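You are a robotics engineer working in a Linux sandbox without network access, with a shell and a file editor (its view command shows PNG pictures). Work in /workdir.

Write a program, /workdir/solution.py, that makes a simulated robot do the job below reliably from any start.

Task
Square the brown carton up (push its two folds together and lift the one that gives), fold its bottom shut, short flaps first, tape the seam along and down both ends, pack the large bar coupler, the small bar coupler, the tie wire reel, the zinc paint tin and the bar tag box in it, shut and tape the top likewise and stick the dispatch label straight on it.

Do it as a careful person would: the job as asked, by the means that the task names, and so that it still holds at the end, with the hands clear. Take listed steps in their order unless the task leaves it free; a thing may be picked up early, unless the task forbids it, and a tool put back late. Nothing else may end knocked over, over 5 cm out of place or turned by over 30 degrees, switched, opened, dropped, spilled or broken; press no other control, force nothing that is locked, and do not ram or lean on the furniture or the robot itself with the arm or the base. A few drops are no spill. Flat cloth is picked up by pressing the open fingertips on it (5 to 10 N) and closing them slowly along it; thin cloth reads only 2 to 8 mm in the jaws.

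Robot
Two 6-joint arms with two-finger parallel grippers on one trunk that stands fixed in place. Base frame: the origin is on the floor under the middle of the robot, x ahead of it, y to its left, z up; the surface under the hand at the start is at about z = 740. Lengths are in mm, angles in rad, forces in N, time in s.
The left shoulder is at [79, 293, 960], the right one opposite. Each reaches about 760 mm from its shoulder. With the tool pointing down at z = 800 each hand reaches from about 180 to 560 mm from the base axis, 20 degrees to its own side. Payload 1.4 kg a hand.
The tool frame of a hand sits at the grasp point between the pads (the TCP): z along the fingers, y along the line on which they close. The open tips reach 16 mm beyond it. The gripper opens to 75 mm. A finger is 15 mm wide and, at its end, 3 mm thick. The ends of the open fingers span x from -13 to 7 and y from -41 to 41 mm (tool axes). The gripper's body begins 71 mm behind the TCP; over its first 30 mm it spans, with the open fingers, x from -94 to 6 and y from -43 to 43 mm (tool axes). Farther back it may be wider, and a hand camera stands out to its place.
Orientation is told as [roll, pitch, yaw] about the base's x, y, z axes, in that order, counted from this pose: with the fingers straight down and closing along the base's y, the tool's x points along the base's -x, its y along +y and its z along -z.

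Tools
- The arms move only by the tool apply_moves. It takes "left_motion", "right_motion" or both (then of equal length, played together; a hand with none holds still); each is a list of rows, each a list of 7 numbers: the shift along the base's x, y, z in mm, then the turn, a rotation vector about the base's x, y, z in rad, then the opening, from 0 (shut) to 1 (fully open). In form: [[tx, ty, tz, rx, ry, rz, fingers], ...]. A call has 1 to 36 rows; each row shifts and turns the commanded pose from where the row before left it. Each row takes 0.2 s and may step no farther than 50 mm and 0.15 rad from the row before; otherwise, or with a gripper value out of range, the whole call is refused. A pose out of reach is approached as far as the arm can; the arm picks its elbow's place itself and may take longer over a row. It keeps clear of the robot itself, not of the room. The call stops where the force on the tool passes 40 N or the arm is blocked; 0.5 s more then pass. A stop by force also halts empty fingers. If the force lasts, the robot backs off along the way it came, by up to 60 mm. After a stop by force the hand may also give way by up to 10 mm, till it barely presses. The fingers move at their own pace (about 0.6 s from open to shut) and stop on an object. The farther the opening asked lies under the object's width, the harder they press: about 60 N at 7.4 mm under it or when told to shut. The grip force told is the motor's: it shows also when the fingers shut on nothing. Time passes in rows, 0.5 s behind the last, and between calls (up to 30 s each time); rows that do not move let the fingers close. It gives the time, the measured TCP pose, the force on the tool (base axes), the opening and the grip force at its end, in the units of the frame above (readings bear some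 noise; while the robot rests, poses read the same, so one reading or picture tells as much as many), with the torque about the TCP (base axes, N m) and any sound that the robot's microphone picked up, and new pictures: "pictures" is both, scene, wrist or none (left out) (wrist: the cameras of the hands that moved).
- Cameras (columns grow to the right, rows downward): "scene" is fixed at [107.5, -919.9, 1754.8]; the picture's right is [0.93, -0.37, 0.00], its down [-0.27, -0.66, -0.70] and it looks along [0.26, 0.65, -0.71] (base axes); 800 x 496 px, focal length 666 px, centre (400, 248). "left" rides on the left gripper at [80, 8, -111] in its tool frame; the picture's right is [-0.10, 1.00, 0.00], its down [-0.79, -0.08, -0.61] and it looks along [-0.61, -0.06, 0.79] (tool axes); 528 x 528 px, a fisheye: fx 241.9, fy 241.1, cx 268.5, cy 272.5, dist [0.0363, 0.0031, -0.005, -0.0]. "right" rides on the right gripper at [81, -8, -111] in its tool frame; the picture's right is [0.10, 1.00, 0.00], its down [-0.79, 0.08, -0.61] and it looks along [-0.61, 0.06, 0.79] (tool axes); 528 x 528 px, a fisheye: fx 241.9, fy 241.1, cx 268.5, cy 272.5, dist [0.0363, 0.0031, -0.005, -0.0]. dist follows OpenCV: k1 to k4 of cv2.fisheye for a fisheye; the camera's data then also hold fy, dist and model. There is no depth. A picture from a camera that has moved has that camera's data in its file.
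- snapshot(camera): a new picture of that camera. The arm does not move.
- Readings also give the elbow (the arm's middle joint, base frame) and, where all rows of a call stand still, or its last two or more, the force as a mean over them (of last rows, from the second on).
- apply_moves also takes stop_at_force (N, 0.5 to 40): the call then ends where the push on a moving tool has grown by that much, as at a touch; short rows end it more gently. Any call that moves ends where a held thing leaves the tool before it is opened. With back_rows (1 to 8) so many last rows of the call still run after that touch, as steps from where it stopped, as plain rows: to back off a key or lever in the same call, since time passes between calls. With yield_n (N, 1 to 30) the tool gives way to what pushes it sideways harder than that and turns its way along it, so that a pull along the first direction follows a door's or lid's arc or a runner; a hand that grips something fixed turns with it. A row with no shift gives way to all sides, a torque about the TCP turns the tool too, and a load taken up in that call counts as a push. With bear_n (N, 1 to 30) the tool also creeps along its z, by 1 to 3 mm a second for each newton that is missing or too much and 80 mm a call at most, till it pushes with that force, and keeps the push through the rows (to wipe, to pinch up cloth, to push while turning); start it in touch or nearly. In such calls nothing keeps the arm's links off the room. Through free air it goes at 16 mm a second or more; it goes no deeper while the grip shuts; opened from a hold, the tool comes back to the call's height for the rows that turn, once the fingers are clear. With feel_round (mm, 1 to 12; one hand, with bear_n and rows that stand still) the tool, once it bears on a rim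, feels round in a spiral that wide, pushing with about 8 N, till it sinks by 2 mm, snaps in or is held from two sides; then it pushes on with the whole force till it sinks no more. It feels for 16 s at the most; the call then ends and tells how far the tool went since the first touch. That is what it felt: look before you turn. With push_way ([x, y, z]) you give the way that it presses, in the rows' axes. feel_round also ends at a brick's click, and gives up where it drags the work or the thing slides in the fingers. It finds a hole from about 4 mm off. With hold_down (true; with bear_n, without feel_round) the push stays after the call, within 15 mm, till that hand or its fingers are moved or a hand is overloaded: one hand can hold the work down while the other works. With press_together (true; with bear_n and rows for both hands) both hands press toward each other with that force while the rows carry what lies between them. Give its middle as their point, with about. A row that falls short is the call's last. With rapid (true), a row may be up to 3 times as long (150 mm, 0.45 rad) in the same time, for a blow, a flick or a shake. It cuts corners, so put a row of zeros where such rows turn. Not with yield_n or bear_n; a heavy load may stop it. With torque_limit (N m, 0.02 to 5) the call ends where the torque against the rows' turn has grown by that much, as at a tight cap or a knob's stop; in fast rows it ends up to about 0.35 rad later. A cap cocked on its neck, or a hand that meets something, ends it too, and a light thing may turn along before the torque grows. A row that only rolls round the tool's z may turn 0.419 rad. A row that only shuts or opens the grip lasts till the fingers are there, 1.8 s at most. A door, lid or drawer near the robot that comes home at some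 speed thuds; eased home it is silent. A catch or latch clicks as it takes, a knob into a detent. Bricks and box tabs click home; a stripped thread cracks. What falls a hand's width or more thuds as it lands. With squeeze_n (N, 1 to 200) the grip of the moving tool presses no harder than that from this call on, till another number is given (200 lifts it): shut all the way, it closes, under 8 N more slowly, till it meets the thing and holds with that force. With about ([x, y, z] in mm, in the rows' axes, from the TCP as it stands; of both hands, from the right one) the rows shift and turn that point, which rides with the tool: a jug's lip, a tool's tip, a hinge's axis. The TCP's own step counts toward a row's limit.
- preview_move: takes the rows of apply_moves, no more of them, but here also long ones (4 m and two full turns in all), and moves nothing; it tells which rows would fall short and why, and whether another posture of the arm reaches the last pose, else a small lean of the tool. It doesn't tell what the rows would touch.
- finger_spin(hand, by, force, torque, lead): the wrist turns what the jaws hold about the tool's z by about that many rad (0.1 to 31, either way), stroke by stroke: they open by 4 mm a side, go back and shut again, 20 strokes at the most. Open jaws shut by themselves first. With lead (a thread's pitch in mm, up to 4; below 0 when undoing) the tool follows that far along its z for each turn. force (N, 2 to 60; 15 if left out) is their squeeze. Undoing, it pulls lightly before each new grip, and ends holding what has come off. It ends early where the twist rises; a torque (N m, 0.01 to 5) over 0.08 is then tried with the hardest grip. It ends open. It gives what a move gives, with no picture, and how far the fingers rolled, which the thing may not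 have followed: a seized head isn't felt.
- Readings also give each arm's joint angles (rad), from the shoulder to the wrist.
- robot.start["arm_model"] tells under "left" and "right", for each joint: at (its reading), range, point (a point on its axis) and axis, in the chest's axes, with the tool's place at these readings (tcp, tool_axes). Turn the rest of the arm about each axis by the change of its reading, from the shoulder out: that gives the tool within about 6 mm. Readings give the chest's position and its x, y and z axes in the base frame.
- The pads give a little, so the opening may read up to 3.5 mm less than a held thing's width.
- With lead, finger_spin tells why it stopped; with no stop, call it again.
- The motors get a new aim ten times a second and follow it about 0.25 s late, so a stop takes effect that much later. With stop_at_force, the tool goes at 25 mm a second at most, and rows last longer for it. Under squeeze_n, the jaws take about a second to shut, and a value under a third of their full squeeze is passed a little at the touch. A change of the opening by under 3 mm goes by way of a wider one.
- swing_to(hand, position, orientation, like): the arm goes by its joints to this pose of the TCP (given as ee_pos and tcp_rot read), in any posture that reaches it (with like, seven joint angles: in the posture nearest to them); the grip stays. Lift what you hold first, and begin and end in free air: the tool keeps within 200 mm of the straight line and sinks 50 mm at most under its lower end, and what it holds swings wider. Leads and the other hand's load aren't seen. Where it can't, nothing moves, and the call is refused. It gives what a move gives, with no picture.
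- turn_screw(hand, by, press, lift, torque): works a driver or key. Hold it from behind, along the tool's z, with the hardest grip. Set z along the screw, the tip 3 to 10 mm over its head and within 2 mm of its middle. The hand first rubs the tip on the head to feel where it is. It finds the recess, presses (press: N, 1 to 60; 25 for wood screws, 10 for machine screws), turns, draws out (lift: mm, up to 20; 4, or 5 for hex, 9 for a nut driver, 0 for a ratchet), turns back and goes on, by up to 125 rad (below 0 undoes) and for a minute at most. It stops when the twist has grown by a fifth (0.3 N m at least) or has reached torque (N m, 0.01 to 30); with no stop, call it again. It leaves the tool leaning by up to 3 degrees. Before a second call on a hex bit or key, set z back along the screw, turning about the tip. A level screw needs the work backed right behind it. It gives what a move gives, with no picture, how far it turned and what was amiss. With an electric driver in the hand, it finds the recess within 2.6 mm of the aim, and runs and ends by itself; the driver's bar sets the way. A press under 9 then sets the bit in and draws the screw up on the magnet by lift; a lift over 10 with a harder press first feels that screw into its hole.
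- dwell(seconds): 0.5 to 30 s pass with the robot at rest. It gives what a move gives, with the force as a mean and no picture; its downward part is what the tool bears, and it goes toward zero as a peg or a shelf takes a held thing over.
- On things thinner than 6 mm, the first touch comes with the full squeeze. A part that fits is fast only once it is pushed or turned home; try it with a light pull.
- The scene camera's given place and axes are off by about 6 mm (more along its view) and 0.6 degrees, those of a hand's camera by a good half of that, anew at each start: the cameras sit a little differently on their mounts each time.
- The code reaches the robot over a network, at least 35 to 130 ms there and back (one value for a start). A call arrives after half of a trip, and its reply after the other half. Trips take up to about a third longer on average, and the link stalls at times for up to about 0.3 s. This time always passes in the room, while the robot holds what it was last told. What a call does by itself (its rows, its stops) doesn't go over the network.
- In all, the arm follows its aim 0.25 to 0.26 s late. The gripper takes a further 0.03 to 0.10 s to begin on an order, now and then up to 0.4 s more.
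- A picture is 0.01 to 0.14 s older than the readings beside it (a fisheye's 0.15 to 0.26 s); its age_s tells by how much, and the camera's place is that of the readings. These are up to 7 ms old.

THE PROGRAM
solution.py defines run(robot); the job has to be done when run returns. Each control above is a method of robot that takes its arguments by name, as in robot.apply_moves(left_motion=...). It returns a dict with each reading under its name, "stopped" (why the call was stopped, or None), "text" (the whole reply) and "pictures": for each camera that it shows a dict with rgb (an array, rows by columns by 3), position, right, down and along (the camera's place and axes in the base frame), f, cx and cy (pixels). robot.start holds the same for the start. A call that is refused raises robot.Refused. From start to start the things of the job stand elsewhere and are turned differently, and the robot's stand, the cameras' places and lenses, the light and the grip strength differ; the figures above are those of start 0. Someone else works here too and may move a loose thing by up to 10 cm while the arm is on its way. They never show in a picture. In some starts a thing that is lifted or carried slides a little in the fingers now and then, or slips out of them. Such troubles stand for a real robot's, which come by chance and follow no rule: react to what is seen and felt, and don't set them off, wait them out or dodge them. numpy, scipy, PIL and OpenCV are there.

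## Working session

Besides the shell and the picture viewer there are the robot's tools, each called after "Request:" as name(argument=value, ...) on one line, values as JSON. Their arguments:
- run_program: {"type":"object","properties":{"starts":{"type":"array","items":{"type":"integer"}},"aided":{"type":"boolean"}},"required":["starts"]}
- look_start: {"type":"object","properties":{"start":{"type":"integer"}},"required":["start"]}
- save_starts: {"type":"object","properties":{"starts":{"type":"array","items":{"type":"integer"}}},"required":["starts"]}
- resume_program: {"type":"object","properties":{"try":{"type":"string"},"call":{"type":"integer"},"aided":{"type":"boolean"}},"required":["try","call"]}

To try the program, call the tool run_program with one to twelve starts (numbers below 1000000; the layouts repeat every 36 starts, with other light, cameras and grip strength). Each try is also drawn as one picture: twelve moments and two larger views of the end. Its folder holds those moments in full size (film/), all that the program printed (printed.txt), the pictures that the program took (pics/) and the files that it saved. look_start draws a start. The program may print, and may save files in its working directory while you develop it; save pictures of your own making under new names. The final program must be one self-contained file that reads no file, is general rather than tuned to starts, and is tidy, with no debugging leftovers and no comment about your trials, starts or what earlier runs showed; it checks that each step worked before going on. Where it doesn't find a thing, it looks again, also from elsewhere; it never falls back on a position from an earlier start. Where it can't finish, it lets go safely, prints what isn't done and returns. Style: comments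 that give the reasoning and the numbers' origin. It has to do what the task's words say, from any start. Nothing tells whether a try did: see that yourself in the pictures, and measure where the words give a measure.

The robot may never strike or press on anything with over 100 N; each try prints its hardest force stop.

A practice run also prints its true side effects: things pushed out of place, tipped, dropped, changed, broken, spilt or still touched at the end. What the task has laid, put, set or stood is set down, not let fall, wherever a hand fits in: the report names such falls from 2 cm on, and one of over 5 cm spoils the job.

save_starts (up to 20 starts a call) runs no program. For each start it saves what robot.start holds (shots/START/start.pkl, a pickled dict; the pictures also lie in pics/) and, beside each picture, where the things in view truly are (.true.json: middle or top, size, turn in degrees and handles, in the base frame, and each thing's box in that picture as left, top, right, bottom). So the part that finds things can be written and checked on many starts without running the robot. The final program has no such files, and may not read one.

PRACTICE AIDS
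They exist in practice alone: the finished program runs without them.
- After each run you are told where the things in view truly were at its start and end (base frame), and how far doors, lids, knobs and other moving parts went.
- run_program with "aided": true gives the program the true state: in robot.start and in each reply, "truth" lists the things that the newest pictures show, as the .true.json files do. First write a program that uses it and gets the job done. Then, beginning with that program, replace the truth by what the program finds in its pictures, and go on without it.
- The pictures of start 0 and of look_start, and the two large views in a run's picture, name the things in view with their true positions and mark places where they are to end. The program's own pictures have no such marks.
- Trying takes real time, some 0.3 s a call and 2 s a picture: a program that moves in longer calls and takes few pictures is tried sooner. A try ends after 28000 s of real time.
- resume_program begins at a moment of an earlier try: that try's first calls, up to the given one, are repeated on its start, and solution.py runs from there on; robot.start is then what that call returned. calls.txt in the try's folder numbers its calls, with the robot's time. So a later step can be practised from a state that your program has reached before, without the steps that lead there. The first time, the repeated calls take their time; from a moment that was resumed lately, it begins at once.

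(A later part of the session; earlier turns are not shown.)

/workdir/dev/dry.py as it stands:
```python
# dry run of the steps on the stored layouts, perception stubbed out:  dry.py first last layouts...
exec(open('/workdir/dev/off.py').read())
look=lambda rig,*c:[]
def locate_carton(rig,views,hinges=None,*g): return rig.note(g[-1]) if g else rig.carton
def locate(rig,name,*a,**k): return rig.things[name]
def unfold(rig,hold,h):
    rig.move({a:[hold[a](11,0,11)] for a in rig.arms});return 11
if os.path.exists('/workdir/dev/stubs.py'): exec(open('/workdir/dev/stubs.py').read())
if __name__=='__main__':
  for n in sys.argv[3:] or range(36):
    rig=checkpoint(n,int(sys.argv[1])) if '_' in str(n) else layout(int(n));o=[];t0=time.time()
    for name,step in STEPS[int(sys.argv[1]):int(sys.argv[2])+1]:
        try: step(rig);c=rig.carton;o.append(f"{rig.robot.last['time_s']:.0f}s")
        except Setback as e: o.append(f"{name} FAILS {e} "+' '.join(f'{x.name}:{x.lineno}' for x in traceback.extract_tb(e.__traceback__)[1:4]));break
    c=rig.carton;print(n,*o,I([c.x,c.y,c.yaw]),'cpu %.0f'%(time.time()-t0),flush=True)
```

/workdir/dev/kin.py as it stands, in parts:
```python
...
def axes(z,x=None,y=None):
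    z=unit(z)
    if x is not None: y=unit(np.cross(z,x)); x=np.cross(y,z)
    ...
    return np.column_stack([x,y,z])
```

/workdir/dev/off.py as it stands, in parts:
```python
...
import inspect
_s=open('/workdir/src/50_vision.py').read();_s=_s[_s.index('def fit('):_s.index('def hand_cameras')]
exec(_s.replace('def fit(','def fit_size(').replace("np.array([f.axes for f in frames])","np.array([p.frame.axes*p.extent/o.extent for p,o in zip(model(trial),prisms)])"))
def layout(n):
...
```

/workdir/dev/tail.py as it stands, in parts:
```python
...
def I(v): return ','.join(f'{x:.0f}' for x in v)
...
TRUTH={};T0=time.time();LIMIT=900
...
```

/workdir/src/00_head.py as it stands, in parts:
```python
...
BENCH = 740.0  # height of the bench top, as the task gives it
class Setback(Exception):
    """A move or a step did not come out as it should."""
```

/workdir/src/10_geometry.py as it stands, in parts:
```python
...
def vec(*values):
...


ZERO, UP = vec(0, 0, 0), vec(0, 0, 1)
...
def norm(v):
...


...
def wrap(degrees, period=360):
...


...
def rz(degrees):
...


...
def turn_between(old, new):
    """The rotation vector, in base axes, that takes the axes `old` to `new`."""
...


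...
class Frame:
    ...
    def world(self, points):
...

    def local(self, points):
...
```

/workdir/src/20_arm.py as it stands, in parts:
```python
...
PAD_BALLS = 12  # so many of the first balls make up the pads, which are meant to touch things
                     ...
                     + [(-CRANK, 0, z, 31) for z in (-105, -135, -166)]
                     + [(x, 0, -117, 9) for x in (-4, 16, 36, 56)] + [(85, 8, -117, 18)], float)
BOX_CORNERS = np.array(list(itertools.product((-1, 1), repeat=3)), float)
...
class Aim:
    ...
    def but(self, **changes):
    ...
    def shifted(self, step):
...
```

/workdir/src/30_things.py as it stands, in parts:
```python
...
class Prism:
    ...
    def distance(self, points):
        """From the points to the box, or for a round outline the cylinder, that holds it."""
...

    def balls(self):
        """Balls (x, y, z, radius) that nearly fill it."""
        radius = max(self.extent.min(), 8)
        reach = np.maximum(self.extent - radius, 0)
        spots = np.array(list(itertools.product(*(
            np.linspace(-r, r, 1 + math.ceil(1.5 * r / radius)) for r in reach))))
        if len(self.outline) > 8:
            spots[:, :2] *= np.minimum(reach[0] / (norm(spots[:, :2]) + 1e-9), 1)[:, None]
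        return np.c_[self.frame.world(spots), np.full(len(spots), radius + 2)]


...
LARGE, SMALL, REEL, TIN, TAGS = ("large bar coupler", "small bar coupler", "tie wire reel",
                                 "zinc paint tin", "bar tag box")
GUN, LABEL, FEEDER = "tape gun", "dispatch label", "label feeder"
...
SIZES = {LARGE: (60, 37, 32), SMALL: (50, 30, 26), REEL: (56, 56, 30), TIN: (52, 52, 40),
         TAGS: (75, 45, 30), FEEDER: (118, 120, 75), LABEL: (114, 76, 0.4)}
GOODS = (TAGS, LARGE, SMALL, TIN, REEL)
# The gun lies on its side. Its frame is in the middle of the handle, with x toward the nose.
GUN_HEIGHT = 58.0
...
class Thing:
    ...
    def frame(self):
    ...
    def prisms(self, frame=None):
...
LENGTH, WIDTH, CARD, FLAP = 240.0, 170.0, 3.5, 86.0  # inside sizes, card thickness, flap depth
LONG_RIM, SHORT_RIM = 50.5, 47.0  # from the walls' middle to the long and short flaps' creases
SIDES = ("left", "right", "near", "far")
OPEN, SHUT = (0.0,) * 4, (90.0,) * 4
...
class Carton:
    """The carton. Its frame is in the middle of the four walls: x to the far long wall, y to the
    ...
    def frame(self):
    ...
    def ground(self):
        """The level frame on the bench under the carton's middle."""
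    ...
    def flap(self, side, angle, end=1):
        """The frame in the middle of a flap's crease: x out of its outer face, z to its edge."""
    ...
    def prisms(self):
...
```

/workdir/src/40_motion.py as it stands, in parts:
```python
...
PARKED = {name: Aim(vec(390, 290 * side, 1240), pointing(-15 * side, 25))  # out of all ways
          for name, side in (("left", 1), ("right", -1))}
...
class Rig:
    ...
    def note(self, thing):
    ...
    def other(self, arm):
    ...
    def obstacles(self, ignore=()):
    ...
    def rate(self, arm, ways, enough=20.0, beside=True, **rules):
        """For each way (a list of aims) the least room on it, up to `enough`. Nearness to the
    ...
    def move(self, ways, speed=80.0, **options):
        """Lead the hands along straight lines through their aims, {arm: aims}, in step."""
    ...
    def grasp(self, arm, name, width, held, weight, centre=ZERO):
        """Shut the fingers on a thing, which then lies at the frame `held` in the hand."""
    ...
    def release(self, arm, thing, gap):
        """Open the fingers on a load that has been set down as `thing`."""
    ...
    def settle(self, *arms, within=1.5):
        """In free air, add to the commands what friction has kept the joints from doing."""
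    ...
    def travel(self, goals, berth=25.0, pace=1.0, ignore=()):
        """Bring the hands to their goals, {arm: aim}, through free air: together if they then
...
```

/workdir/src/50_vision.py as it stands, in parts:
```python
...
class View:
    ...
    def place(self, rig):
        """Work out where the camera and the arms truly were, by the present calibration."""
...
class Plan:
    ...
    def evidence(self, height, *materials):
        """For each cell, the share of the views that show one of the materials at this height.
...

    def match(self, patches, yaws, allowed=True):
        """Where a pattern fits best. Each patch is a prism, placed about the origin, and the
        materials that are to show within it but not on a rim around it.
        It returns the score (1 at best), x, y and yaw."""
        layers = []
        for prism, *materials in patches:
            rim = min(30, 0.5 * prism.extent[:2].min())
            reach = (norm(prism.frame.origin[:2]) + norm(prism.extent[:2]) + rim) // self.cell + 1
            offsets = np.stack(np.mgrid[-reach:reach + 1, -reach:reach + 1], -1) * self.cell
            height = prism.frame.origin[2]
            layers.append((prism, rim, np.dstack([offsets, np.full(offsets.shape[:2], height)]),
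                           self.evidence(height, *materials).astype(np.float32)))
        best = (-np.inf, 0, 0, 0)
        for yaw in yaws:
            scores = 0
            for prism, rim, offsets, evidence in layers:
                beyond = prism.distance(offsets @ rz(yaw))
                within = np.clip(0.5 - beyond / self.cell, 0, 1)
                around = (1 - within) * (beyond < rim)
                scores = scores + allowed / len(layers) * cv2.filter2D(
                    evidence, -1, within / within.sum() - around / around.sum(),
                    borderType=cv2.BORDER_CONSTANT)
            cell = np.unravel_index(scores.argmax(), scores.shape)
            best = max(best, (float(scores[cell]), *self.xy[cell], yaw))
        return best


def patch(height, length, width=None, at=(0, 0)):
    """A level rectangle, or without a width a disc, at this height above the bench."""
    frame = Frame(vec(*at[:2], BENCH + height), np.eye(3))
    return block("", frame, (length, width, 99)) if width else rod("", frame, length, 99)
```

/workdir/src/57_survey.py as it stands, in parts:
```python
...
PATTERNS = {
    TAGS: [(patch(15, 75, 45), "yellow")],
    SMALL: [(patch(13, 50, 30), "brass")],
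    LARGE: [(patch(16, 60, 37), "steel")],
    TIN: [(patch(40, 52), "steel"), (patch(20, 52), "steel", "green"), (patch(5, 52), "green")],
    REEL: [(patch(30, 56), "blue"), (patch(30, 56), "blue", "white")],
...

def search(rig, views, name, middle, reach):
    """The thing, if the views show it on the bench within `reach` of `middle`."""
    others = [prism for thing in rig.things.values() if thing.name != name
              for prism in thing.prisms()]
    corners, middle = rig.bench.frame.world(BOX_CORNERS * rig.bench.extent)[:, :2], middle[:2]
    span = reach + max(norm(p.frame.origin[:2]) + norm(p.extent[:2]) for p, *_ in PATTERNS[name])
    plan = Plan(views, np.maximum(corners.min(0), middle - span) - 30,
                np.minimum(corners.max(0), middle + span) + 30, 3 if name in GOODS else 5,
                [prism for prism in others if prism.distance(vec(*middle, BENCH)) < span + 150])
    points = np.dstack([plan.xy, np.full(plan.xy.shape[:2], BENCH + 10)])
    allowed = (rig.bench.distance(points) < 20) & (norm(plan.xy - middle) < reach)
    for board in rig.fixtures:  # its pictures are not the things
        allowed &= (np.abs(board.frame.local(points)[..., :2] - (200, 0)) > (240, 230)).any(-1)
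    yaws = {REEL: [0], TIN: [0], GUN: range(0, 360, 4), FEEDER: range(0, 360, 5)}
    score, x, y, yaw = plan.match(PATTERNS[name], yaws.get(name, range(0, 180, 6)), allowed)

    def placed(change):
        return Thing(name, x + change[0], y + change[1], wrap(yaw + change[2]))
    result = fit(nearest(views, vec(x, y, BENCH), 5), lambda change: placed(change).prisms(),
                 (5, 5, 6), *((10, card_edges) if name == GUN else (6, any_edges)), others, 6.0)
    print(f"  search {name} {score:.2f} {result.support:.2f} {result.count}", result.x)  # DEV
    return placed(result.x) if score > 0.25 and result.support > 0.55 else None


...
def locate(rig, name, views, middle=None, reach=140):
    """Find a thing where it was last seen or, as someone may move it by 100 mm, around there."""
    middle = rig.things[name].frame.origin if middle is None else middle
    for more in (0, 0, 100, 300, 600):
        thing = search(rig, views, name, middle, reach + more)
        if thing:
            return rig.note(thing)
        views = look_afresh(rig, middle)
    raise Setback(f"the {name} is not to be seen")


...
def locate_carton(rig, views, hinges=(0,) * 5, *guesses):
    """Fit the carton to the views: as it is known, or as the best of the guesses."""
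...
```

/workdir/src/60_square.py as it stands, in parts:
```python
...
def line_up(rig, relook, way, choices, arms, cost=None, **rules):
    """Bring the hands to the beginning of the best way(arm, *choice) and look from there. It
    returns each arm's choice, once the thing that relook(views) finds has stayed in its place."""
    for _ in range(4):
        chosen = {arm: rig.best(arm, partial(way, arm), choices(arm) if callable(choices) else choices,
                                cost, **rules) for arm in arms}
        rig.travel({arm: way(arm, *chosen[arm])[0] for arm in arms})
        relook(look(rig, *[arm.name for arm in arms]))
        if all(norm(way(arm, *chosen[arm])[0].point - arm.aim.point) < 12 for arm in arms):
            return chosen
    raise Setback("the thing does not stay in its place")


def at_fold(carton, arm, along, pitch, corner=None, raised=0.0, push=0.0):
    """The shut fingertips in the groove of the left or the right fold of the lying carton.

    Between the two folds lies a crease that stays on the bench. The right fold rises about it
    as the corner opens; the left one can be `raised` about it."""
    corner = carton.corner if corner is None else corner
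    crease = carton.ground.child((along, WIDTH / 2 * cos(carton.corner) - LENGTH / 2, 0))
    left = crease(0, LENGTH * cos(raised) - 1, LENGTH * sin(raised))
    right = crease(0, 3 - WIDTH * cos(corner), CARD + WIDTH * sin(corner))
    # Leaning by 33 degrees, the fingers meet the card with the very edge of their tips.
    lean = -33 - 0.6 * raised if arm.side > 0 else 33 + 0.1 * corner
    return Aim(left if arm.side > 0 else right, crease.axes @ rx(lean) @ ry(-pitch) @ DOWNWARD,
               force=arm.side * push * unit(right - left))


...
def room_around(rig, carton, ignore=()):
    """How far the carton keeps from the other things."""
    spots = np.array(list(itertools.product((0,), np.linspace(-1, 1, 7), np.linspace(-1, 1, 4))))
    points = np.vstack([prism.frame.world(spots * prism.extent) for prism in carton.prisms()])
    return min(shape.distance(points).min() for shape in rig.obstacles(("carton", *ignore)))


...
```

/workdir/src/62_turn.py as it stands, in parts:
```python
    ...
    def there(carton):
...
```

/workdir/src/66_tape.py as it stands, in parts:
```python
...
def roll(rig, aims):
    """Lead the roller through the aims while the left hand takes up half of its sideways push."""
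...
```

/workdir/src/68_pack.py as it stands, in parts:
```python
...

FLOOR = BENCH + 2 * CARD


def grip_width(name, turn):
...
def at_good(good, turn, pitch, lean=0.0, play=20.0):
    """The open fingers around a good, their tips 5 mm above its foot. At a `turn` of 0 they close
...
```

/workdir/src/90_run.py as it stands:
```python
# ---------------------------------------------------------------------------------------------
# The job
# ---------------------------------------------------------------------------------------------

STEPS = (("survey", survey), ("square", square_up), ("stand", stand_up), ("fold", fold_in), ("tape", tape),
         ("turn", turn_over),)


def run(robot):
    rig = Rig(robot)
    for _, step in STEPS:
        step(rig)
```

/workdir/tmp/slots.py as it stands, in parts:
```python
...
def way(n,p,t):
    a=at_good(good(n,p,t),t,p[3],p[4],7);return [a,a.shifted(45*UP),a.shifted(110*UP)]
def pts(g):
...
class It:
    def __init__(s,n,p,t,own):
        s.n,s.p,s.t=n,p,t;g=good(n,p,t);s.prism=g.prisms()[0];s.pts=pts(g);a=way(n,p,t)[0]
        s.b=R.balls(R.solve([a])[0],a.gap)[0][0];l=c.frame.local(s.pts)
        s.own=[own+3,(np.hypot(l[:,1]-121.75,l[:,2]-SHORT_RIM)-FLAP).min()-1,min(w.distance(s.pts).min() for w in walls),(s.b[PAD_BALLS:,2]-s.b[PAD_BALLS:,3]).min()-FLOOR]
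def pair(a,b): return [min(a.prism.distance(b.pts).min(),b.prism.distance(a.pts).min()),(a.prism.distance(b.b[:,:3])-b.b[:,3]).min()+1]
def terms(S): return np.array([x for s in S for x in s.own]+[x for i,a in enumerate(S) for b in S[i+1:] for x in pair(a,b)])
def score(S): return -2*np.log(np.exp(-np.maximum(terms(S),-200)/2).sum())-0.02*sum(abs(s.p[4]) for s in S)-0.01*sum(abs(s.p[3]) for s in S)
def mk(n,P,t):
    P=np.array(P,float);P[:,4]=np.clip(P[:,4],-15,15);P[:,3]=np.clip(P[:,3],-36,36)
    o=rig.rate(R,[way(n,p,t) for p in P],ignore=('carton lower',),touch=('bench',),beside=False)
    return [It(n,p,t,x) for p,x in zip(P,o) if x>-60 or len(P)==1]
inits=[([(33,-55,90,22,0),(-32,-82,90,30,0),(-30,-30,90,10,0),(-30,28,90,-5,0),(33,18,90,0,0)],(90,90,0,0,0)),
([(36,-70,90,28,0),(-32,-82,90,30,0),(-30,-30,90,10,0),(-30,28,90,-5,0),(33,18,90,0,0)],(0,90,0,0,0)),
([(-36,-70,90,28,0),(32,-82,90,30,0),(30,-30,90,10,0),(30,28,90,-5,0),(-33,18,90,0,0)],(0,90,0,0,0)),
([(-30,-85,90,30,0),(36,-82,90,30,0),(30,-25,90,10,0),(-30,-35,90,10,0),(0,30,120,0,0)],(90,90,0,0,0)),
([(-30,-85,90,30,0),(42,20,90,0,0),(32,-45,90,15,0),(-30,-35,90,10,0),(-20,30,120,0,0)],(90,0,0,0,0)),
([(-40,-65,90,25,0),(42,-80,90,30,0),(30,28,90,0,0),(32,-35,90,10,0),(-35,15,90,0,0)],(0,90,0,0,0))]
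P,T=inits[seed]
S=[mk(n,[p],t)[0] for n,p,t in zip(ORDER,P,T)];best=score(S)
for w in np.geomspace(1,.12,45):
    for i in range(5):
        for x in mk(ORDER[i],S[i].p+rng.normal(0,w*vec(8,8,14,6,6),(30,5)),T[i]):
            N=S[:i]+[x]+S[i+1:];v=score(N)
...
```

```bash
cd /workdir && sed -i 's/for x in (-4, 16, 36, 56)\]/for x in range(-4, 61, 13)]/' src/20_arm.py && python3 - <<'E'
s=open('tmp/slots.py').read()
s=s.replace("return [a,a.shifted(45*UP),a.shifted(110*UP)]","d=c.ground.axes@vec(p[5],p[6],0);return [[a,a.shifted(35*UP)],[a.shifted(d+h*UP) for h in (0,25,50,80,120,170)]]")
s=s.replace("s.own=[own+3,(np.hypot(l[:,1]-121.75,l[:,2]-SHORT_RIM)-FLAP).min()-1,min(w.distance(s.pts).min() for w in walls),(s.b[PAD_BALLS:,2]-s.b[PAD_BALLS:,3]).min()-FLOOR]",
"s.d=c.ground.axes@vec(p[5],p[6],0);s.own=[own[0]+4,own[1],(np.hypot(l[:,1]-121.75,l[:,2]-SHORT_RIM)-FLAP).min()-2,min(w.distance(s.pts).min() for w in walls)+6,min(w.distance(s.pts+s.d).min() for w in walls)]")
s=s.replace("def pair(a,b): return [min(a.prism.distance(b.pts).min(),b.prism.distance(a.pts).min()),(a.prism.distance(b.b[:,:3])-b.b[:,3]).min()+1]",
"def pair(a,b): return [x for d,k in((0,7),(b.d,0)) for x in (min(a.prism.distance(b.pts+d).min(),b.prism.distance(a.pts-d).min())+k,(a.prism.distance(b.b[:,:3]+d)-b.b[:,3]+7*(np.arange(len(b.b))<24)).min())]")
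s=s.replace("[way(n,p,t) for p in P],ignore=('carton lower',),touch=('bench',),beside=False)","[w for p in P for w in way(n,p,t)],ignore=('carton lower',),touch=('bench',),beside=False).reshape(-1,2)").replace("if x>-60","if min(x)>-60")
s=s.replace("mk(n,[p],t)[0]","mk(n,[p+(0,10)],t)[0]").replace("vec(8,8,14,6,6),(30,5))","vec(7,7,12,5,5,4,5),(30,7))*(rng.random((30,7))<.6)").replace("-0.02*sum","-0.03*sum").replace("np.clip(P[:,4],-15,15)","np.clip(P[:,4],-12,12)").replace("geomspace(1,.12,45)","geomspace(1,.15,70)")
open('tmp/slots.py','w').write(s)
E
time (for p in "0 1" "2 3" "4 5"; do for s in $p; do timeout 180 python3 tmp/slots.py $s > tmp/s$s.txt & done; wait; done); cat tmp/s?.txt
```

```text
Traceback (most recent call last):
  File "/workdir/tmp/slots.py", line 31, in <module>
    S=[mk(n,[p+(0,10)],t)[0] for n,p,t in zip(ORDER,P,T)];best=score(S)
       ~~^^^^^^^^^^^^^^^^
  File "/workdir/tmp/slots.py", line 23, in mk
    return [It(n,p,t,x) for p,x in zip(P,o) if min(x)>-60 or len(P)==1]
            ~~^^^^^^^^^
  File "/workdir/tmp/slots.py", line 15, in __init__
    s.b=R.balls(R.solve([a])[0],a.gap)[0][0];l=c.frame.local(s.pts)
                ~~~~~~~^^^^^
  File "/workdir/src/20_arm.py", line 167, in solve
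    axes = np.array([aim.axes for aim in aims])
                     ^^^^^^^^
AttributeError: 'list' object has no attribute 'axes'
Traceback (most recent call last):
  File "/workdir/tmp/slots.py", line 31, in <module>
    S=[mk(n,[p+(0,10)],t)[0] for n,p,t in zip(ORDER,P,T)];best=score(S)
       ~~^^^^^^^^^^^^^^^^
  File "/workdir/tmp/slots.py", line 23, in mk
    return [It(n,p,t,x) for p,x in zip(P,o) if min(x)>-60 or len(P)==1]
            ~~^^^^^^^^^
  File "/workdir/tmp/slots.py", line 15, in __init__
    s.b=R.balls(R.solve([a])[0],a.gap)[0][0];l=c.frame.local(s.pts)
                ~~~~~~~^^^^^
  File "/workdir/src/20_arm.py", line 167, in solve
    axes = np.array([aim.axes for aim in aims])
                     ^^^^^^^^
AttributeError: 'list' object has no attribute 'axes'
Traceback (most recent call last):
  File "/workdir/tmp/slots.py", line 31, in <module>
    S=[mk(n,[p+(0,10)],t)[0] for n,p,t in zip(ORDER,P,T)];best=score(S)
       ~~^^^^^^^^^^^^^^^^
  File "/workdir/tmp/slots.py", line 23, in mk
    return [It(n,p,t,x) for p,x in zip(P,o) if min(x)>-60 or len(P)==1]
            ~~^^^^^^^^^
  File "/workdir/tmp/slots.py", line 15, in __init__
    s.b=R.balls(R.solve([a])[0],a.gap)[0][0];l=c.frame.local(s.pts)
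                ~~~~~~~^^^^^
  File "/workdir/src/20_arm.py", line 167, in solve
    axes = np.array([aim.axes for aim in aims])
                     ^^^^^^^^
AttributeError: 'list' object has no attribute 'axes'
Traceback (most recent call last):
  File "/workdir/tmp/slots.py", line 31, in <module>
    S=[mk(n,[p+(0,10)],t)[0] for n,p,t in zip(ORDER,P,T)];best=score(S)
       ~~^^^^^^^^^^^^^^^^
  File "/workdir/tmp/slots.py", line 23, in mk
    return [It(n,p,t,x) for p,x in zip(P,o) if min(x)>-60 or len(P)==1]
            ~~^^^^^^^^^
  File "/workdir/tmp/slots.py", line 15, in __init__
    s.b=R.balls(R.solve([a])[0],a.gap)[0][0];l=c.frame.local(s.pts)
                ~~~~~~~^^^^^
  File "/workdir/src/20_arm.py", line 167, in solve
    axes = np.array([aim.axes for aim in aims])
                     ^^^^^^^^
AttributeError: 'list' object has no attribute 'axes'
Traceback (most recent call last):
  File "/workdir/tmp/slots.py", line 31, in <module>
    S=[mk(n,[p+(0,10)],t)[0] for n,p,t in zip(ORDER,P,T)];best=score(S)
       ~~^^^^^^^^^^^^^^^^
  File "/workdir/tmp/slots.py", line 23, in mk
    return [It(n,p,t,x) for p,x in zip(P,o) if min(x)>-60 or len(P)==1]
            ~~^^^^^^^^^
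  File "/workdir/tmp/slots.py", line 15, in __init__
    s.b=R.balls(R.solve([a])[0],a.gap)[0][0];l=c.frame.local(s.pts)
                ~~~~~~~^^^^^
  File "/workdir/src/20_arm.py", line 167, in solve
    axes = np.array([aim.axes for aim in aims])
                     ^^^^^^^^
AttributeError: 'list' object has no attribute 'axes'
Traceback (most recent call last):
  File "/workdir/tmp/slots.py", line 31, in <module>
    S=[mk(n,[p+(0,10)],t)[0] for n,p,t in zip(ORDER,P,T)];best=score(S)
       ~~^^^^^^^^^^^^^^^^
  File "/workdir/tmp/slots.py", line 23, in mk
    return [It(n,p,t,x) for p,x in zip(P,o) if min(x)>-60 or len(P)==1]
            ~~^^^^^^^^^
  File "/workdir/tmp/slots.py", line 15, in __init__
    s.b=R.balls(R.solve([a])[0],a.gap)[0][0];l=c.frame.local(s.pts)
                ~~~~~~~^^^^^
  File "/workdir/src/20_arm.py", line 167, in solve
    axes = np.array([aim.axes for aim in aims])
                     ^^^^^^^^
AttributeError: 'list' object has no attribute 'axes'

real	0m1.766s
user	0m2.889s
sys	0m0.440s
```

```bash
cd /workdir && sed -i 's/a=way(n,p,t)\[0\]$/a=way(n,p,t)[0][0]/' tmp/slots.py; (for p in "0 1" "2 3" "4 5"; do for s in $p; do timeout 180 python3 tmp/slots.py $s 2>&1 | tail -6 > tmp/s$s.txt & done; wait; done); cat tmp/s?.txt
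```

```text
0 score -10.8 min -10.3
   large 90 30,-39,115,4,0,-14,21 | -0,9,64,25,33
   small 90 -33,-84,60,0,0,2,20 | -1,2,109,17,24
   tie w 0 -33,-39,28,-0,0,1,29 | 2,-1,59,30,25
   zinc  0 -33,10,124,-8,0,0,19 | -6,-10,13,32,26
   bar t 0 26,17,115,0,0,-2,5 | 0,-1,-0,28,25
1 score 0.5 min 6.4
   large 0 51,-81,121,34,-0,-15,17 | 9,15,95,9,18
   small 90 -23,-81,90,29,-0,4,4 | 8,8,116,30,27
   tie w 0 -13,-37,92,13,-0,3,12 | 10,10,57,50,47
   zinc  0 -30,15,91,-15,7,6,15 | 6,8,8,35,35
   bar t 0 40,7,98,-3,-12,-4,17 | 7,7,9,24,21
2 score 0.3 min 5.4
   large 0 -30,-84,90,30,0,5,8 | 7,9,98,12,14
   small 90 38,-80,111,26,-1,-6,29 | 7,9,108,23,25
   tie w 0 24,-38,115,10,0,-5,20 | 11,12,58,39,38
   zinc  0 37,15,89,-7,-12,-10,11 | 6,11,8,28,32
   bar t 0 -30,7,83,-2,4,2,15 | 8,6,10,34,30
3 score 1.5 min 7.0
   large 90 -17,-98,90,36,-2,6,9 | 7,9,127,10,13
   small 90 51,-66,129,32,-0,-7,21 | 9,11,91,11,12
   tie w 0 45,-11,127,17,-10,-8,6 | 11,13,34,18,19
   zinc  0 -20,-52,65,15,-11,4,12 | 11,11,69,45,42
   bar t 0 -18,12,90,-5,0,-1,12 | 16,11,7,51,44
4 score 1.8 min 7.0
   large 90 -14,-97,92,36,-2,6,11 | 8,10,125,9,15
   small 0 38,22,94,-2,-12,-17,-12 | 12,19,12,36,47
   tie w 0 48,-42,129,20,-10,-7,-2 | 10,13,62,15,16
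   zinc  0 -25,-51,64,14,-9,4,10 | 9,9,68,40,38
   bar t 0 -19,12,90,-7,-0,2,13 | 14,12,7,50,46
5 score -0.8 min 1.6
   large 0 -43,-77,51,4,-1,12,1 | 5,2,92,14,8
   small 90 39,-75,116,24,0,-10,28 | 8,13,102,22,26
   tie w 0 35,21,108,-0,-11,-15,-12 | 7,13,8,28,37
   zinc  0 17,-40,90,14,-7,-11,6 | 9,11,57,48,53
   bar t 0 -30,5,80,-3,5,3,17 | 8,7,10,32,29
```

```bash
cd /workdir && python3 - <<'E'
s=open('tmp/slots.py').read()
s=s.replace("P,T=inits[seed]","P,T=inits[seed%6];P=[((-1 if seed>5 else 1)*p[0],p[1],-85,np.interp(p[1],(-90,-40,0,30),(-44,-24,-3,8)),0) for p in P]").replace("np.clip(P[:,3],-36,36)","np.clip(P[:,3],-45,36)")
open('tmp/slots2.py','w').write(s)
E
(for p in "0 1" "2 3" "4 5" "9 10"; do for s in $p; do timeout 180 python3 tmp/slots2.py $s 2>&1 | tail -6 > tmp/r$s.txt & done; wait; done); cat tmp/r*.txt
```

```text
0 score -3.3 min 1.8
   large 90 41,-54,-79,-44,12,-16,-1 | 2,14,82,16,27
   small 90 -25,-80,-89,-36,2,3,28 | 3,3,115,30,38
   tie w 0 -26,-37,-89,-7,-3,10,27 | 5,10,57,37,41
   zinc  0 -42,18,-38,4,0,1,35 | 5,2,6,23,18
   bar t 0 35,9,-103,6,8,-1,8 | 9,6,7,26,20
1 score -0.9 min 5.2
   large 0 47,-78,-79,-45,12,-16,14 | 7,17,91,15,23
   small 90 -18,-79,-87,-38,3,4,15 | 7,8,113,31,40
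   tie w 0 -21,-35,-90,-7,-1,8,21 | 8,12,55,42,44
   zinc  0 -30,18,-75,13,-1,5,22 | 5,6,6,35,34
   bar t 0 38,-4,-90,-3,12,-2,7 | 8,6,20,30,26
10 score -1.9 min 3.4
   large 90 21,-89,-89,-45,7,-15,5 | 6,7,118,18,18
   small 0 -34,26,-79,6,-0,11,-9 | 9,13,9,38,43
   tie w 0 -28,-42,-90,-10,-4,6,7 | 4,6,62,35,35
   zinc  0 34,-43,-90,-13,10,-3,29 | 5,5,61,31,28
   bar t 0 29,17,-90,10,11,-2,12 | 9,8,3,39,35
2 score -1.8 min 3.4
   large 0 -30,-67,-85,-31,0,24,8 | 5,8,81,28,30
   small 90 35,-76,-90,-35,12,-4,30 | 6,7,112,31,29
   tie w 0 32,-34,-91,-6,10,-16,27 | 6,9,54,31,41
   zinc  0 36,19,-93,4,12,-17,45 | 6,3,5,29,30
   bar t 0 -33,7,-84,4,-7,2,6 | 9,7,9,32,28
3 score -5.6 min -3.9
   large 90 -14,-91,-69,-35,-7,10,36 | -4,9,112,7,37
   small 90 38,-43,-89,-10,10,-10,18 | 4,9,81,28,32
   tie w 0 32,1,-102,2,6,-6,8 | 4,6,24,31,31
   zinc  0 -25,-45,-90,-14,-0,4,9 | 4,4,63,40,38
   bar t 0 -26,16,-90,7,0,2,9 | 7,4,4,42,38
4 score -1.4 min 3.8
   large 90 -15,-87,-87,-45,3,4,5 | 6,6,116,19,17
   small 0 33,28,-104,9,6,-9,-29 | 8,11,7,38,41
   tie w 0 36,-47,-86,-18,12,-10,13 | 6,11,66,27,31
   zinc  0 -27,-44,-89,-14,-3,4,27 | 5,5,62,38,36
   bar t 0 -26,17,-90,9,-1,3,11 | 9,7,4,43,40
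5 score -1.4 min 4.4
   large 0 -32,-69,-90,-30,-0,6,8 | 5,7,83,27,29
   small 90 38,-81,-88,-39,12,-6,27 | 6,8,114,28,28
   tie w 0 33,26,-101,9,10,-10,-20 | 8,12,4,30,34
   zinc  0 33,-36,-89,-11,11,-5,2 | 7,8,53,32,31
   bar t 0 -28,6,-71,1,-2,1,9 | 10,7,8,29,24
9 score -11.2 min -9.9
   large 90 13,-70,-84,-30,0,-17,14 | -1,9,98,35,43
   small 90 -53,-89,-91,-36,-1,-14,12 | -6,-10,123,13,3
   tie w 0 -29,-36,-90,-2,0,13,19 | -2,8,56,34,41
   zinc  0 30,-24,-106,0,4,-6,13 | -1,1,43,35,35
   bar t 0 -26,23,-90,7,-0,3,7 | 7,1,-0,43,40
```

```bash
cd /workdir && python3 - <<'E'
s=open('src/68_pack.py').read()
s=s.replace('''FLOOR = BENCH + 2 * CARD
''','''# Where the goods go, from the carton's middle, with the grip for each (see at_good). The two rows
# leave the left end free, where the short flap has to be bent down almost to the floor.
SLOTS = {LARGE: (48, -79, 0), SMALL: (-22, -81, 90), REEL: (-15, -37, 0), TIN: (-30, 15, 0),
         TAGS: (38, 3, 0)}
WEIGHTS = {LARGE: 2.5, SMALL: 1.5, REEL: 1.5, TIN: 1.2, TAGS: 0.6}
''')
s+='''

def fetching_way(good, turn, pitch, spin=0.0):
    aim = at_good(replace(good, yaw=good.yaw + spin), turn, pitch)
    return [aim.shifted(80 * UP), aim.shifted((SIZES[good.name][2] + 3) * UP), aim]


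def spins(name):
    """The turns about the upright after which a good looks the same."""
    return range(0, 360, 15 if name in ROUND else 180)


def fetching_room(rig, arm, goods, grip):
    """For each of these places of a good, the room that the hand has to take or leave it there."""
    name = goods[0].name
    ways = [fetching_way(good, *grip, spin)[::2] for good in goods for spin in spins(name)]
    return rig.rate(arm, ways, ignore=(name, "carton lower"), touch=("bench",),
                    beside=False).reshape(len(goods), -1).max(1)


def fetch(rig, arm, name, grip):
    def way(_, spin):
        return fetching_way(rig.things[name], *grip, spin)

    park(rig, rig.other(arm))
    spin, = line_up(rig, partial(locate, rig, name), way, [(spin,) for spin in spins(name)], [arm],
                    ignore=(name, "carton lower"), touch=("bench",))[arm]
    above, over, around = way(arm, spin)
    rig.move({arm: [over]})
    rig.settle(arm, within=2)
    rig.move({arm: [around]}, 45)
    if norm(arm.lag) > 9:
        raise Setback(f"a finger has come down on the {name}")
    held = Frame(around.at, around.axes.T @ rz(rig.things[name].yaw + spin))
    rig.grasp(arm, name, grip_width(name, grip[0]), held, WEIGHTS[name])
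    rig.move({arm: [above.but(gap=0)]})


def put(rig, arm, good, down, up):
    """Set the held good down by the way `down`, and leave it by the way `up`."""
    shut = [aim.but(gap=0) for aim in down]
    rig.move({arm: shut[:2]})
    rig.settle(arm, within=2)
    rig.move({arm: [*shut[2:], shut[-1].but(force=-2 * UP)]}, 45)
    if norm(arm.lag) > 12:
        raise Setback(f"the {good.name} has come down on something")
    rig.release(arm, good, down[-1].gap)
    rig.move({arm: up})


def free_places(rig, name):
    """Places on the bench for a good, with room for the fingers around it."""
    points = np.array(list(itertools.product(range(180, 600, 20), range(-160, 500, 20), [BENCH + 15])))
    room = np.min([shape.distance(points) for shape in rig.obstacles((name,))], 0)
    return [Thing(name, x, y, 0) for x, y, _ in points[(room > 58) & (rig.bench.distance(points) < -50)]]


def shift(rig, name, places, merits):
    """The left hand moves a good to the best of the places that it can. It returns if it could."""
    left, options = rig.left, []
    for grip in itertools.product((0, 90) if name in (LARGE, SMALL) else (0,), range(-48, 25, 12)):
        here = fetching_room(rig, left, [rig.things[name]], grip)[0]
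        if here > 2 and places:
            room = np.minimum(here, fetching_room(rig, left, places, grip))
            scores = np.where(room > 2, room + merits - abs(grip[1]) / 12 - grip[0] / 45, -np.inf)
            options.append((scores.max(), scores.argmax(), grip))
    score, index, grip = max(options, default=(-np.inf, 0, 0))
    if score == -np.inf:
        return False
    print("  shift", name, grip, I([places[index].x, places[index].y, places[index].yaw, score]))  # DEV
    fetch(rig, left, name, grip)
    way = partial(fetching_way, places[index], *grip)
    aims = way(*rig.best(left, way, [(spin,) for spin in spins(name)], least=-5, touch=("bench",)))
    rig.travel({left: aims[0].but(gap=0)}, pace=0.7)
    put(rig, left, places[index], aims, aims[:1])
    return True


def stowing(carton, name, choice):
    """The good in its place, and the ways down and up again. It comes down a little beside its
    place, where there is more room, and goes the rest just above the floor."""
    x, y, heading, pitch, lean, *beside = choice
    turn = SLOTS[name][2]
    good = Thing(name, *carton.ground(x, y, 0)[:2], carton.yaw + heading - turn, FLOOR)
    aim, step = at_good(good, turn, pitch, lean, play=8), carton.ground.axes @ vec(*beside, 0)
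    return (good, [aim.shifted(step + z * UP) for z in (215, 125, 45, 6)] + [aim.shifted(4 * UP), aim],
            [aim.shifted(35 * UP), aim.shifted(step + 60 * UP), aim.shifted(step + 215 * UP)])


def plan_stowing(rig, name, side):
    """The best choice for `stowing` with the hand's camera to this side, and its room: the best
    of many random ones are kept, and new ones drawn around them."""
    carton, right, slot = rig.carton, rig.right, vec(*SLOTS[name][:2])
    others = [shape for shape in rig.obstacles((name, "carton lower", "carton upper"))
              if shape.distance(carton.frame.origin) < 150]
    rules = {"touch": ("bench",), "beside": False}

    def rooms(choices):
        goods, downs, ups = zip(*[stowing(carton, name, choice) for choice in choices])
        hulls = np.array([good.prisms()[0].hull() for good in goods])
        steps = np.array([down[-3].point - down[-1].point for down in downs])
        # Brushing something sideways does no harm, coming down on it does.
        return np.min([
            rig.rate(right, [down[1:4] for down in downs], ignore=("carton lower", *GOODS), **rules),
            rig.rate(right, [[down[-3], down[-1], up[0]] for down, up in zip(downs, ups)],
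                     ignore=("carton lower", name), **rules) + 5,
            flap_room(carton, hulls) - 2,
            *[shape.distance(hulls).min(1) + 6 for shape in others],
            *[shape.distance(hulls + steps[:, None]).min(1) for shape in others]], 0)

    best = [(-np.inf, 0, np.r_[slot, -90 * side, side * slot[1] * 0.4, 0, 0, 12])]
    for width in np.geomspace(1, 0.15, 9):
        choices = np.array([best[i % len(best)][2] for i in range(60)])
        choices += rig.random.normal(0, width * vec(5, 5, 16, 7, 7, 7, 8), choices.shape)
        choices[:, 3:5] = np.clip(choices[:, 3:5], (-46, -12), (34, 12))
        room = rooms(choices)
        merits = room - 0.35 * norm(choices[:, :2] - slot) - 0.1 * np.abs(choices[:, 4])
        best = sorted(best + list(zip(merits, room, choices)), key=lambda each: -each[0])[:5]
    print("  stow", name, I(best[0][:2]), I(best[0][2]))  # DEV
    return best[0][1:]


def flap_room(carton, hulls):
    """How far goods keep from where the left flap swings."""
    return norm(carton.flap("left", 0).local(hulls)[..., ::2]).min(-1) - FLAP


def pass_on(rig, name, grips):
    """The left hand lays a good where the right one can take it with one of the grips."""
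    places = sorted(free_places(rig, name), key=lambda place: math.hypot(place.x - 340, place.y))
    places = [replace(place, yaw=yaw) for place in places[:40]
              for yaw in range(0, 180, 180 if name in ROUND else 15)]
    for grip in grips:
        room = fetching_room(rig, rig.right, places, grip)
        good = np.argsort(-room.round(), kind="stable")[:min((room > 9).sum(), 20 if name in ROUND else 120)]
        if shift(rig, name, [places[i] for i in good], room[good]):
            return
    raise Setback(f"the {name} cannot be passed to the right hand")


def pack_one(rig, name):
    right = rig.right
    plans = sorted((plan_stowing(rig, name, side) for side in (1, -1)), key=lambda plan: -plan[0])
    choices = [choice for room, choice in plans if room > max(plans[0][0] - 4, -2)]
    if not choices:
        raise Setback(f"there is no room for the {name} in the carton")
    grips = [(SLOTS[name][2], choice[3]) for choice in choices]
    for _ in range(3):
        room = [fetching_room(rig, right, [rig.things[name]], grip)[0] for grip in grips]
        if max(room) > 4:
            break
        pass_on(rig, name, grips)
    choice = choices[np.argmax(np.minimum(room, 10))]
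    fetch(rig, right, name, (SLOTS[name][2], choice[3]))
    line_up(rig, lambda views: locate_carton(rig, views + look(rig, "scene")),
            lambda _: [stowing(rig.carton, name, choice)[1][0].but(gap=0)], [()], [right])
    put(rig, right, *stowing(rig.carton, name, choice))
    print("  want", rig.things[name].frame.origin)  # DEV
    locate(rig, name, look(rig, "right", "scene"), reach=40)
    print("  got ", rig.things[name].frame.origin, TRUTH.get(name, {}).get("centre"))  # DEV


def pack(rig):
    for name in SLOTS:
        if rig.things[name].foot < FLOOR:
            pack_one(rig, name)
'''
open('src/68_pack.py','w').write(s)
s=open('src/30_things.py').read()
s=s.replace('''    def balls(self):
        """Balls (x, y, z, radius) that nearly fill it."""''','''    def hull(self):
        """Points all over its sides."""
        ring = np.vstack(np.linspace(self.outline, np.roll(self.outline, 1, 0),
                                     24 // len(self.outline), endpoint=False))
        return self.frame.world(np.vstack([np.c_[ring, np.full(len(ring), z)]
                                           for z in np.linspace(-self.half, self.half, 4)]))

    def balls(self):
        """Balls (x, y, z, radius) that nearly fill it."""''')
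s=s.replace("GOODS = (TAGS, LARGE, SMALL, TIN, REEL)\n","GOODS, ROUND = (LARGE, SMALL, REEL, TIN, TAGS), (REEL, TIN)\n")
s=s.replace("SIDES = (","FLOOR = BENCH + 2 * CARD\nSIDES = (")
open('src/30_things.py','w').write(s)
s=open('src/60_square.py').read()
s=s.replace('''    spots = np.array(list(itertools.product((0,), np.linspace(-1, 1, 7), np.linspace(-1, 1, 4))))
    points = np.vstack([prism.frame.world(spots * prism.extent) for prism in carton.prisms()])
''','''    points = np.vstack([prism.hull() for prism in carton.prisms()])
''')
s=s.replace('''        if all(norm(way(arm, *chosen[arm])[0].point - arm.aim.point) < 12 for arm in arms):
''','''        starts = {arm: way(arm, *chosen[arm])[0] for arm in arms}
        if all(norm(aim.point - arm.aim.point) < 12 and norm(turn_between(aim.axes, arm.aim.axes)) < 0.15
               for arm, aim in starts.items()):
''')
s=s.replace('''def at_fold(''','''def park(rig, *arms):
    goals = {arm: PARKED[arm.name] for arm in arms if norm(arm.aim.point - PARKED[arm.name].point) > 1}
    if goals:
        rig.travel(goals)


def at_fold(''',1)
open('src/60_square.py','w').write(s)
s=open('src/57_survey.py').read()
s=s.replace('''def search(rig, views, name, middle, reach):
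    """The thing, if the views show it on the bench within `reach` of `middle`."""''','''def search(rig, views, name, middle, reach, foot=BENCH):
    """The thing, if the views show it at the height `foot` within `reach` of `middle`."""''')
s=s.replace('''    score, x, y, yaw = plan.match(PATTERNS[name], yaws.get(name, range(0, 180, 6)), allowed)
''','''    score, x, y, yaw = plan.match(PATTERNS[name], yaws.get(name, range(0, 180, 6)), allowed, foot)
    if name in GOODS and name in rig.things:  # of the yaws that look alike, keep to the known one
        known = rig.things[name].yaw
        yaw = known + (name not in ROUND) * wrap(yaw - known, 180)
''')
s=s.replace("wrap(yaw + change[2]))","wrap(yaw + (name not in ROUND) * change[2]), foot)")
s=s.replace('''        thing = search(rig, views, name, middle, reach + more)''','''        thing = search(rig, views, name, middle, reach + more,
                       rig.things[name].foot if name in rig.things else BENCH)''')
open('src/57_survey.py','w').write(s)
s=open('src/50_vision.py').read()
s=s.replace("def match(self, patches, yaws, allowed=True):","def match(self, patches, yaws, allowed=True, foot=BENCH):").replace("self.evidence(height, *materials).astype","self.evidence(foot + height, *materials).astype").replace("vec(*at[:2], BENCH + height)","vec(*at[:2], height)").replace("at this height above the bench.","at this height above a thing's foot.")
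open('src/50_vision.py','w').write(s)
s=open('src/90_run.py').read()
s=s.replace('("turn", turn_over),)','("turn", turn_over), ("pack", pack),)')
open('src/90_run.py','w').write(s)
E
cat > dev/drypack.py <<'E'
__name__='x';exec(open('/workdir/dev/dry.py').read())
for n in sys.argv[1:]:
    rig=layout(int(n));rig.note(Carton(465,-150,5,False,90,OPEN,SHUT));t0=time.time()
    try: park(rig,*rig.arms);pack(rig);print(n,'OK',rig.robot.last['time_s'],'cpu %.0f'%(time.time()-t0))
    except Setback as e: print(n,'FAILS',e,[f'{x.name}:{x.lineno}' for x in traceback.extract_tb(e.__traceback__)[1:5]],{k[:5]:I([t.x,t.y,t.yaw]) for k,t in rig.things.items() if k in GOODS+(FEEDER,) and t.foot<FLOOR})
E
python3 dev/drypack.py 2 0 1 2>&1 | tail -60
```

```text
  stow large bar coupler 11,17 38,-69,-78,-46,12,-8,14
  stow large bar coupler 14,18 42,-73,120,31,-3,-7,16
  grasp large bar coupler 37.0 of 37
  want [ 508.4 -215.8  763. ]
  got  [ 508.4 -215.8  763. ] None
  stow small bar coupler 3,4 -25,-80,-88,-36,-4,2,30
  stow small bar coupler 2,3 -26,-81,91,29,-2,5,15
  shift small bar coupler (0, -12) 320,120,135,37
  grasp small bar coupler 30.0 of 30
  grasp small bar coupler 50.0 of 50
2 FAILS the right hand has no room (-458 mm at best) ['pack:188', 'pack_one:177', 'line_up:9', 'best:145'] {'label': '583,73,179', 'bar t': '418,147,-172', 'tie w': '285,31,-175', 'zinc ': '405,250,73'}
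  stow large bar coupler 11,17 38,-69,-78,-46,12,-8,14
  stow large bar coupler 14,18 42,-73,120,31,-3,-7,16
  shift large bar coupler (90, 0) 340,20,150,24
  grasp large bar coupler 60.0 of 60
  grasp large bar coupler 37.0 of 37
  want [ 513.5 -218.7  763. ]
  got  [ 513.5 -218.7  763. ] None
  stow small bar coupler 2,3 -23,-83,-80,-44,-2,5,22
  stow small bar coupler 2,4 -27,-81,86,27,1,4,22
  shift small bar coupler (0, 0) 340,20,60,36
  grasp small bar coupler 30.0 of 30
  grasp small bar coupler 50.0 of 50
0 FAILS the right hand has no room (-325 mm at best) ['pack:188', 'pack_one:177', 'line_up:9', 'best:145'] {'label': '566,149,-202', 'bar t': '441,320,-104', 'tie w': '401,97,152', 'zinc ': '352,212,169'}
  stow large bar coupler 11,17 38,-69,-78,-46,12,-8,14
  stow large bar coupler 14,18 42,-73,120,31,-3,-7,16
  shift large bar coupler (0, 0) 360,160,165,32
  grasp large bar coupler 37.0 of 37
  grasp large bar coupler 37.0 of 37
  want [ 513.5 -218.7  763. ]
  got  [ 513.5 -218.7  763. ] None
  stow small bar coupler 2,4 -26,-79,-80,-41,-7,5,33
  stow small bar coupler 2,3 -26,-81,88,30,-1,3,19
  shift small bar coupler (0, -24) 320,140,45,36
  grasp small bar coupler 30.0 of 30
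  grasp small bar coupler 50.0 of 50
1 FAILS the right hand has no room (-443 mm at best) ['pack:188', 'pack_one:177', 'line_up:9', 'best:145'] {'label': '524,66,-179', 'bar t': '432,258,-26', 'tie w': '209,97,84', 'zinc ': '369,62,-11'}
```

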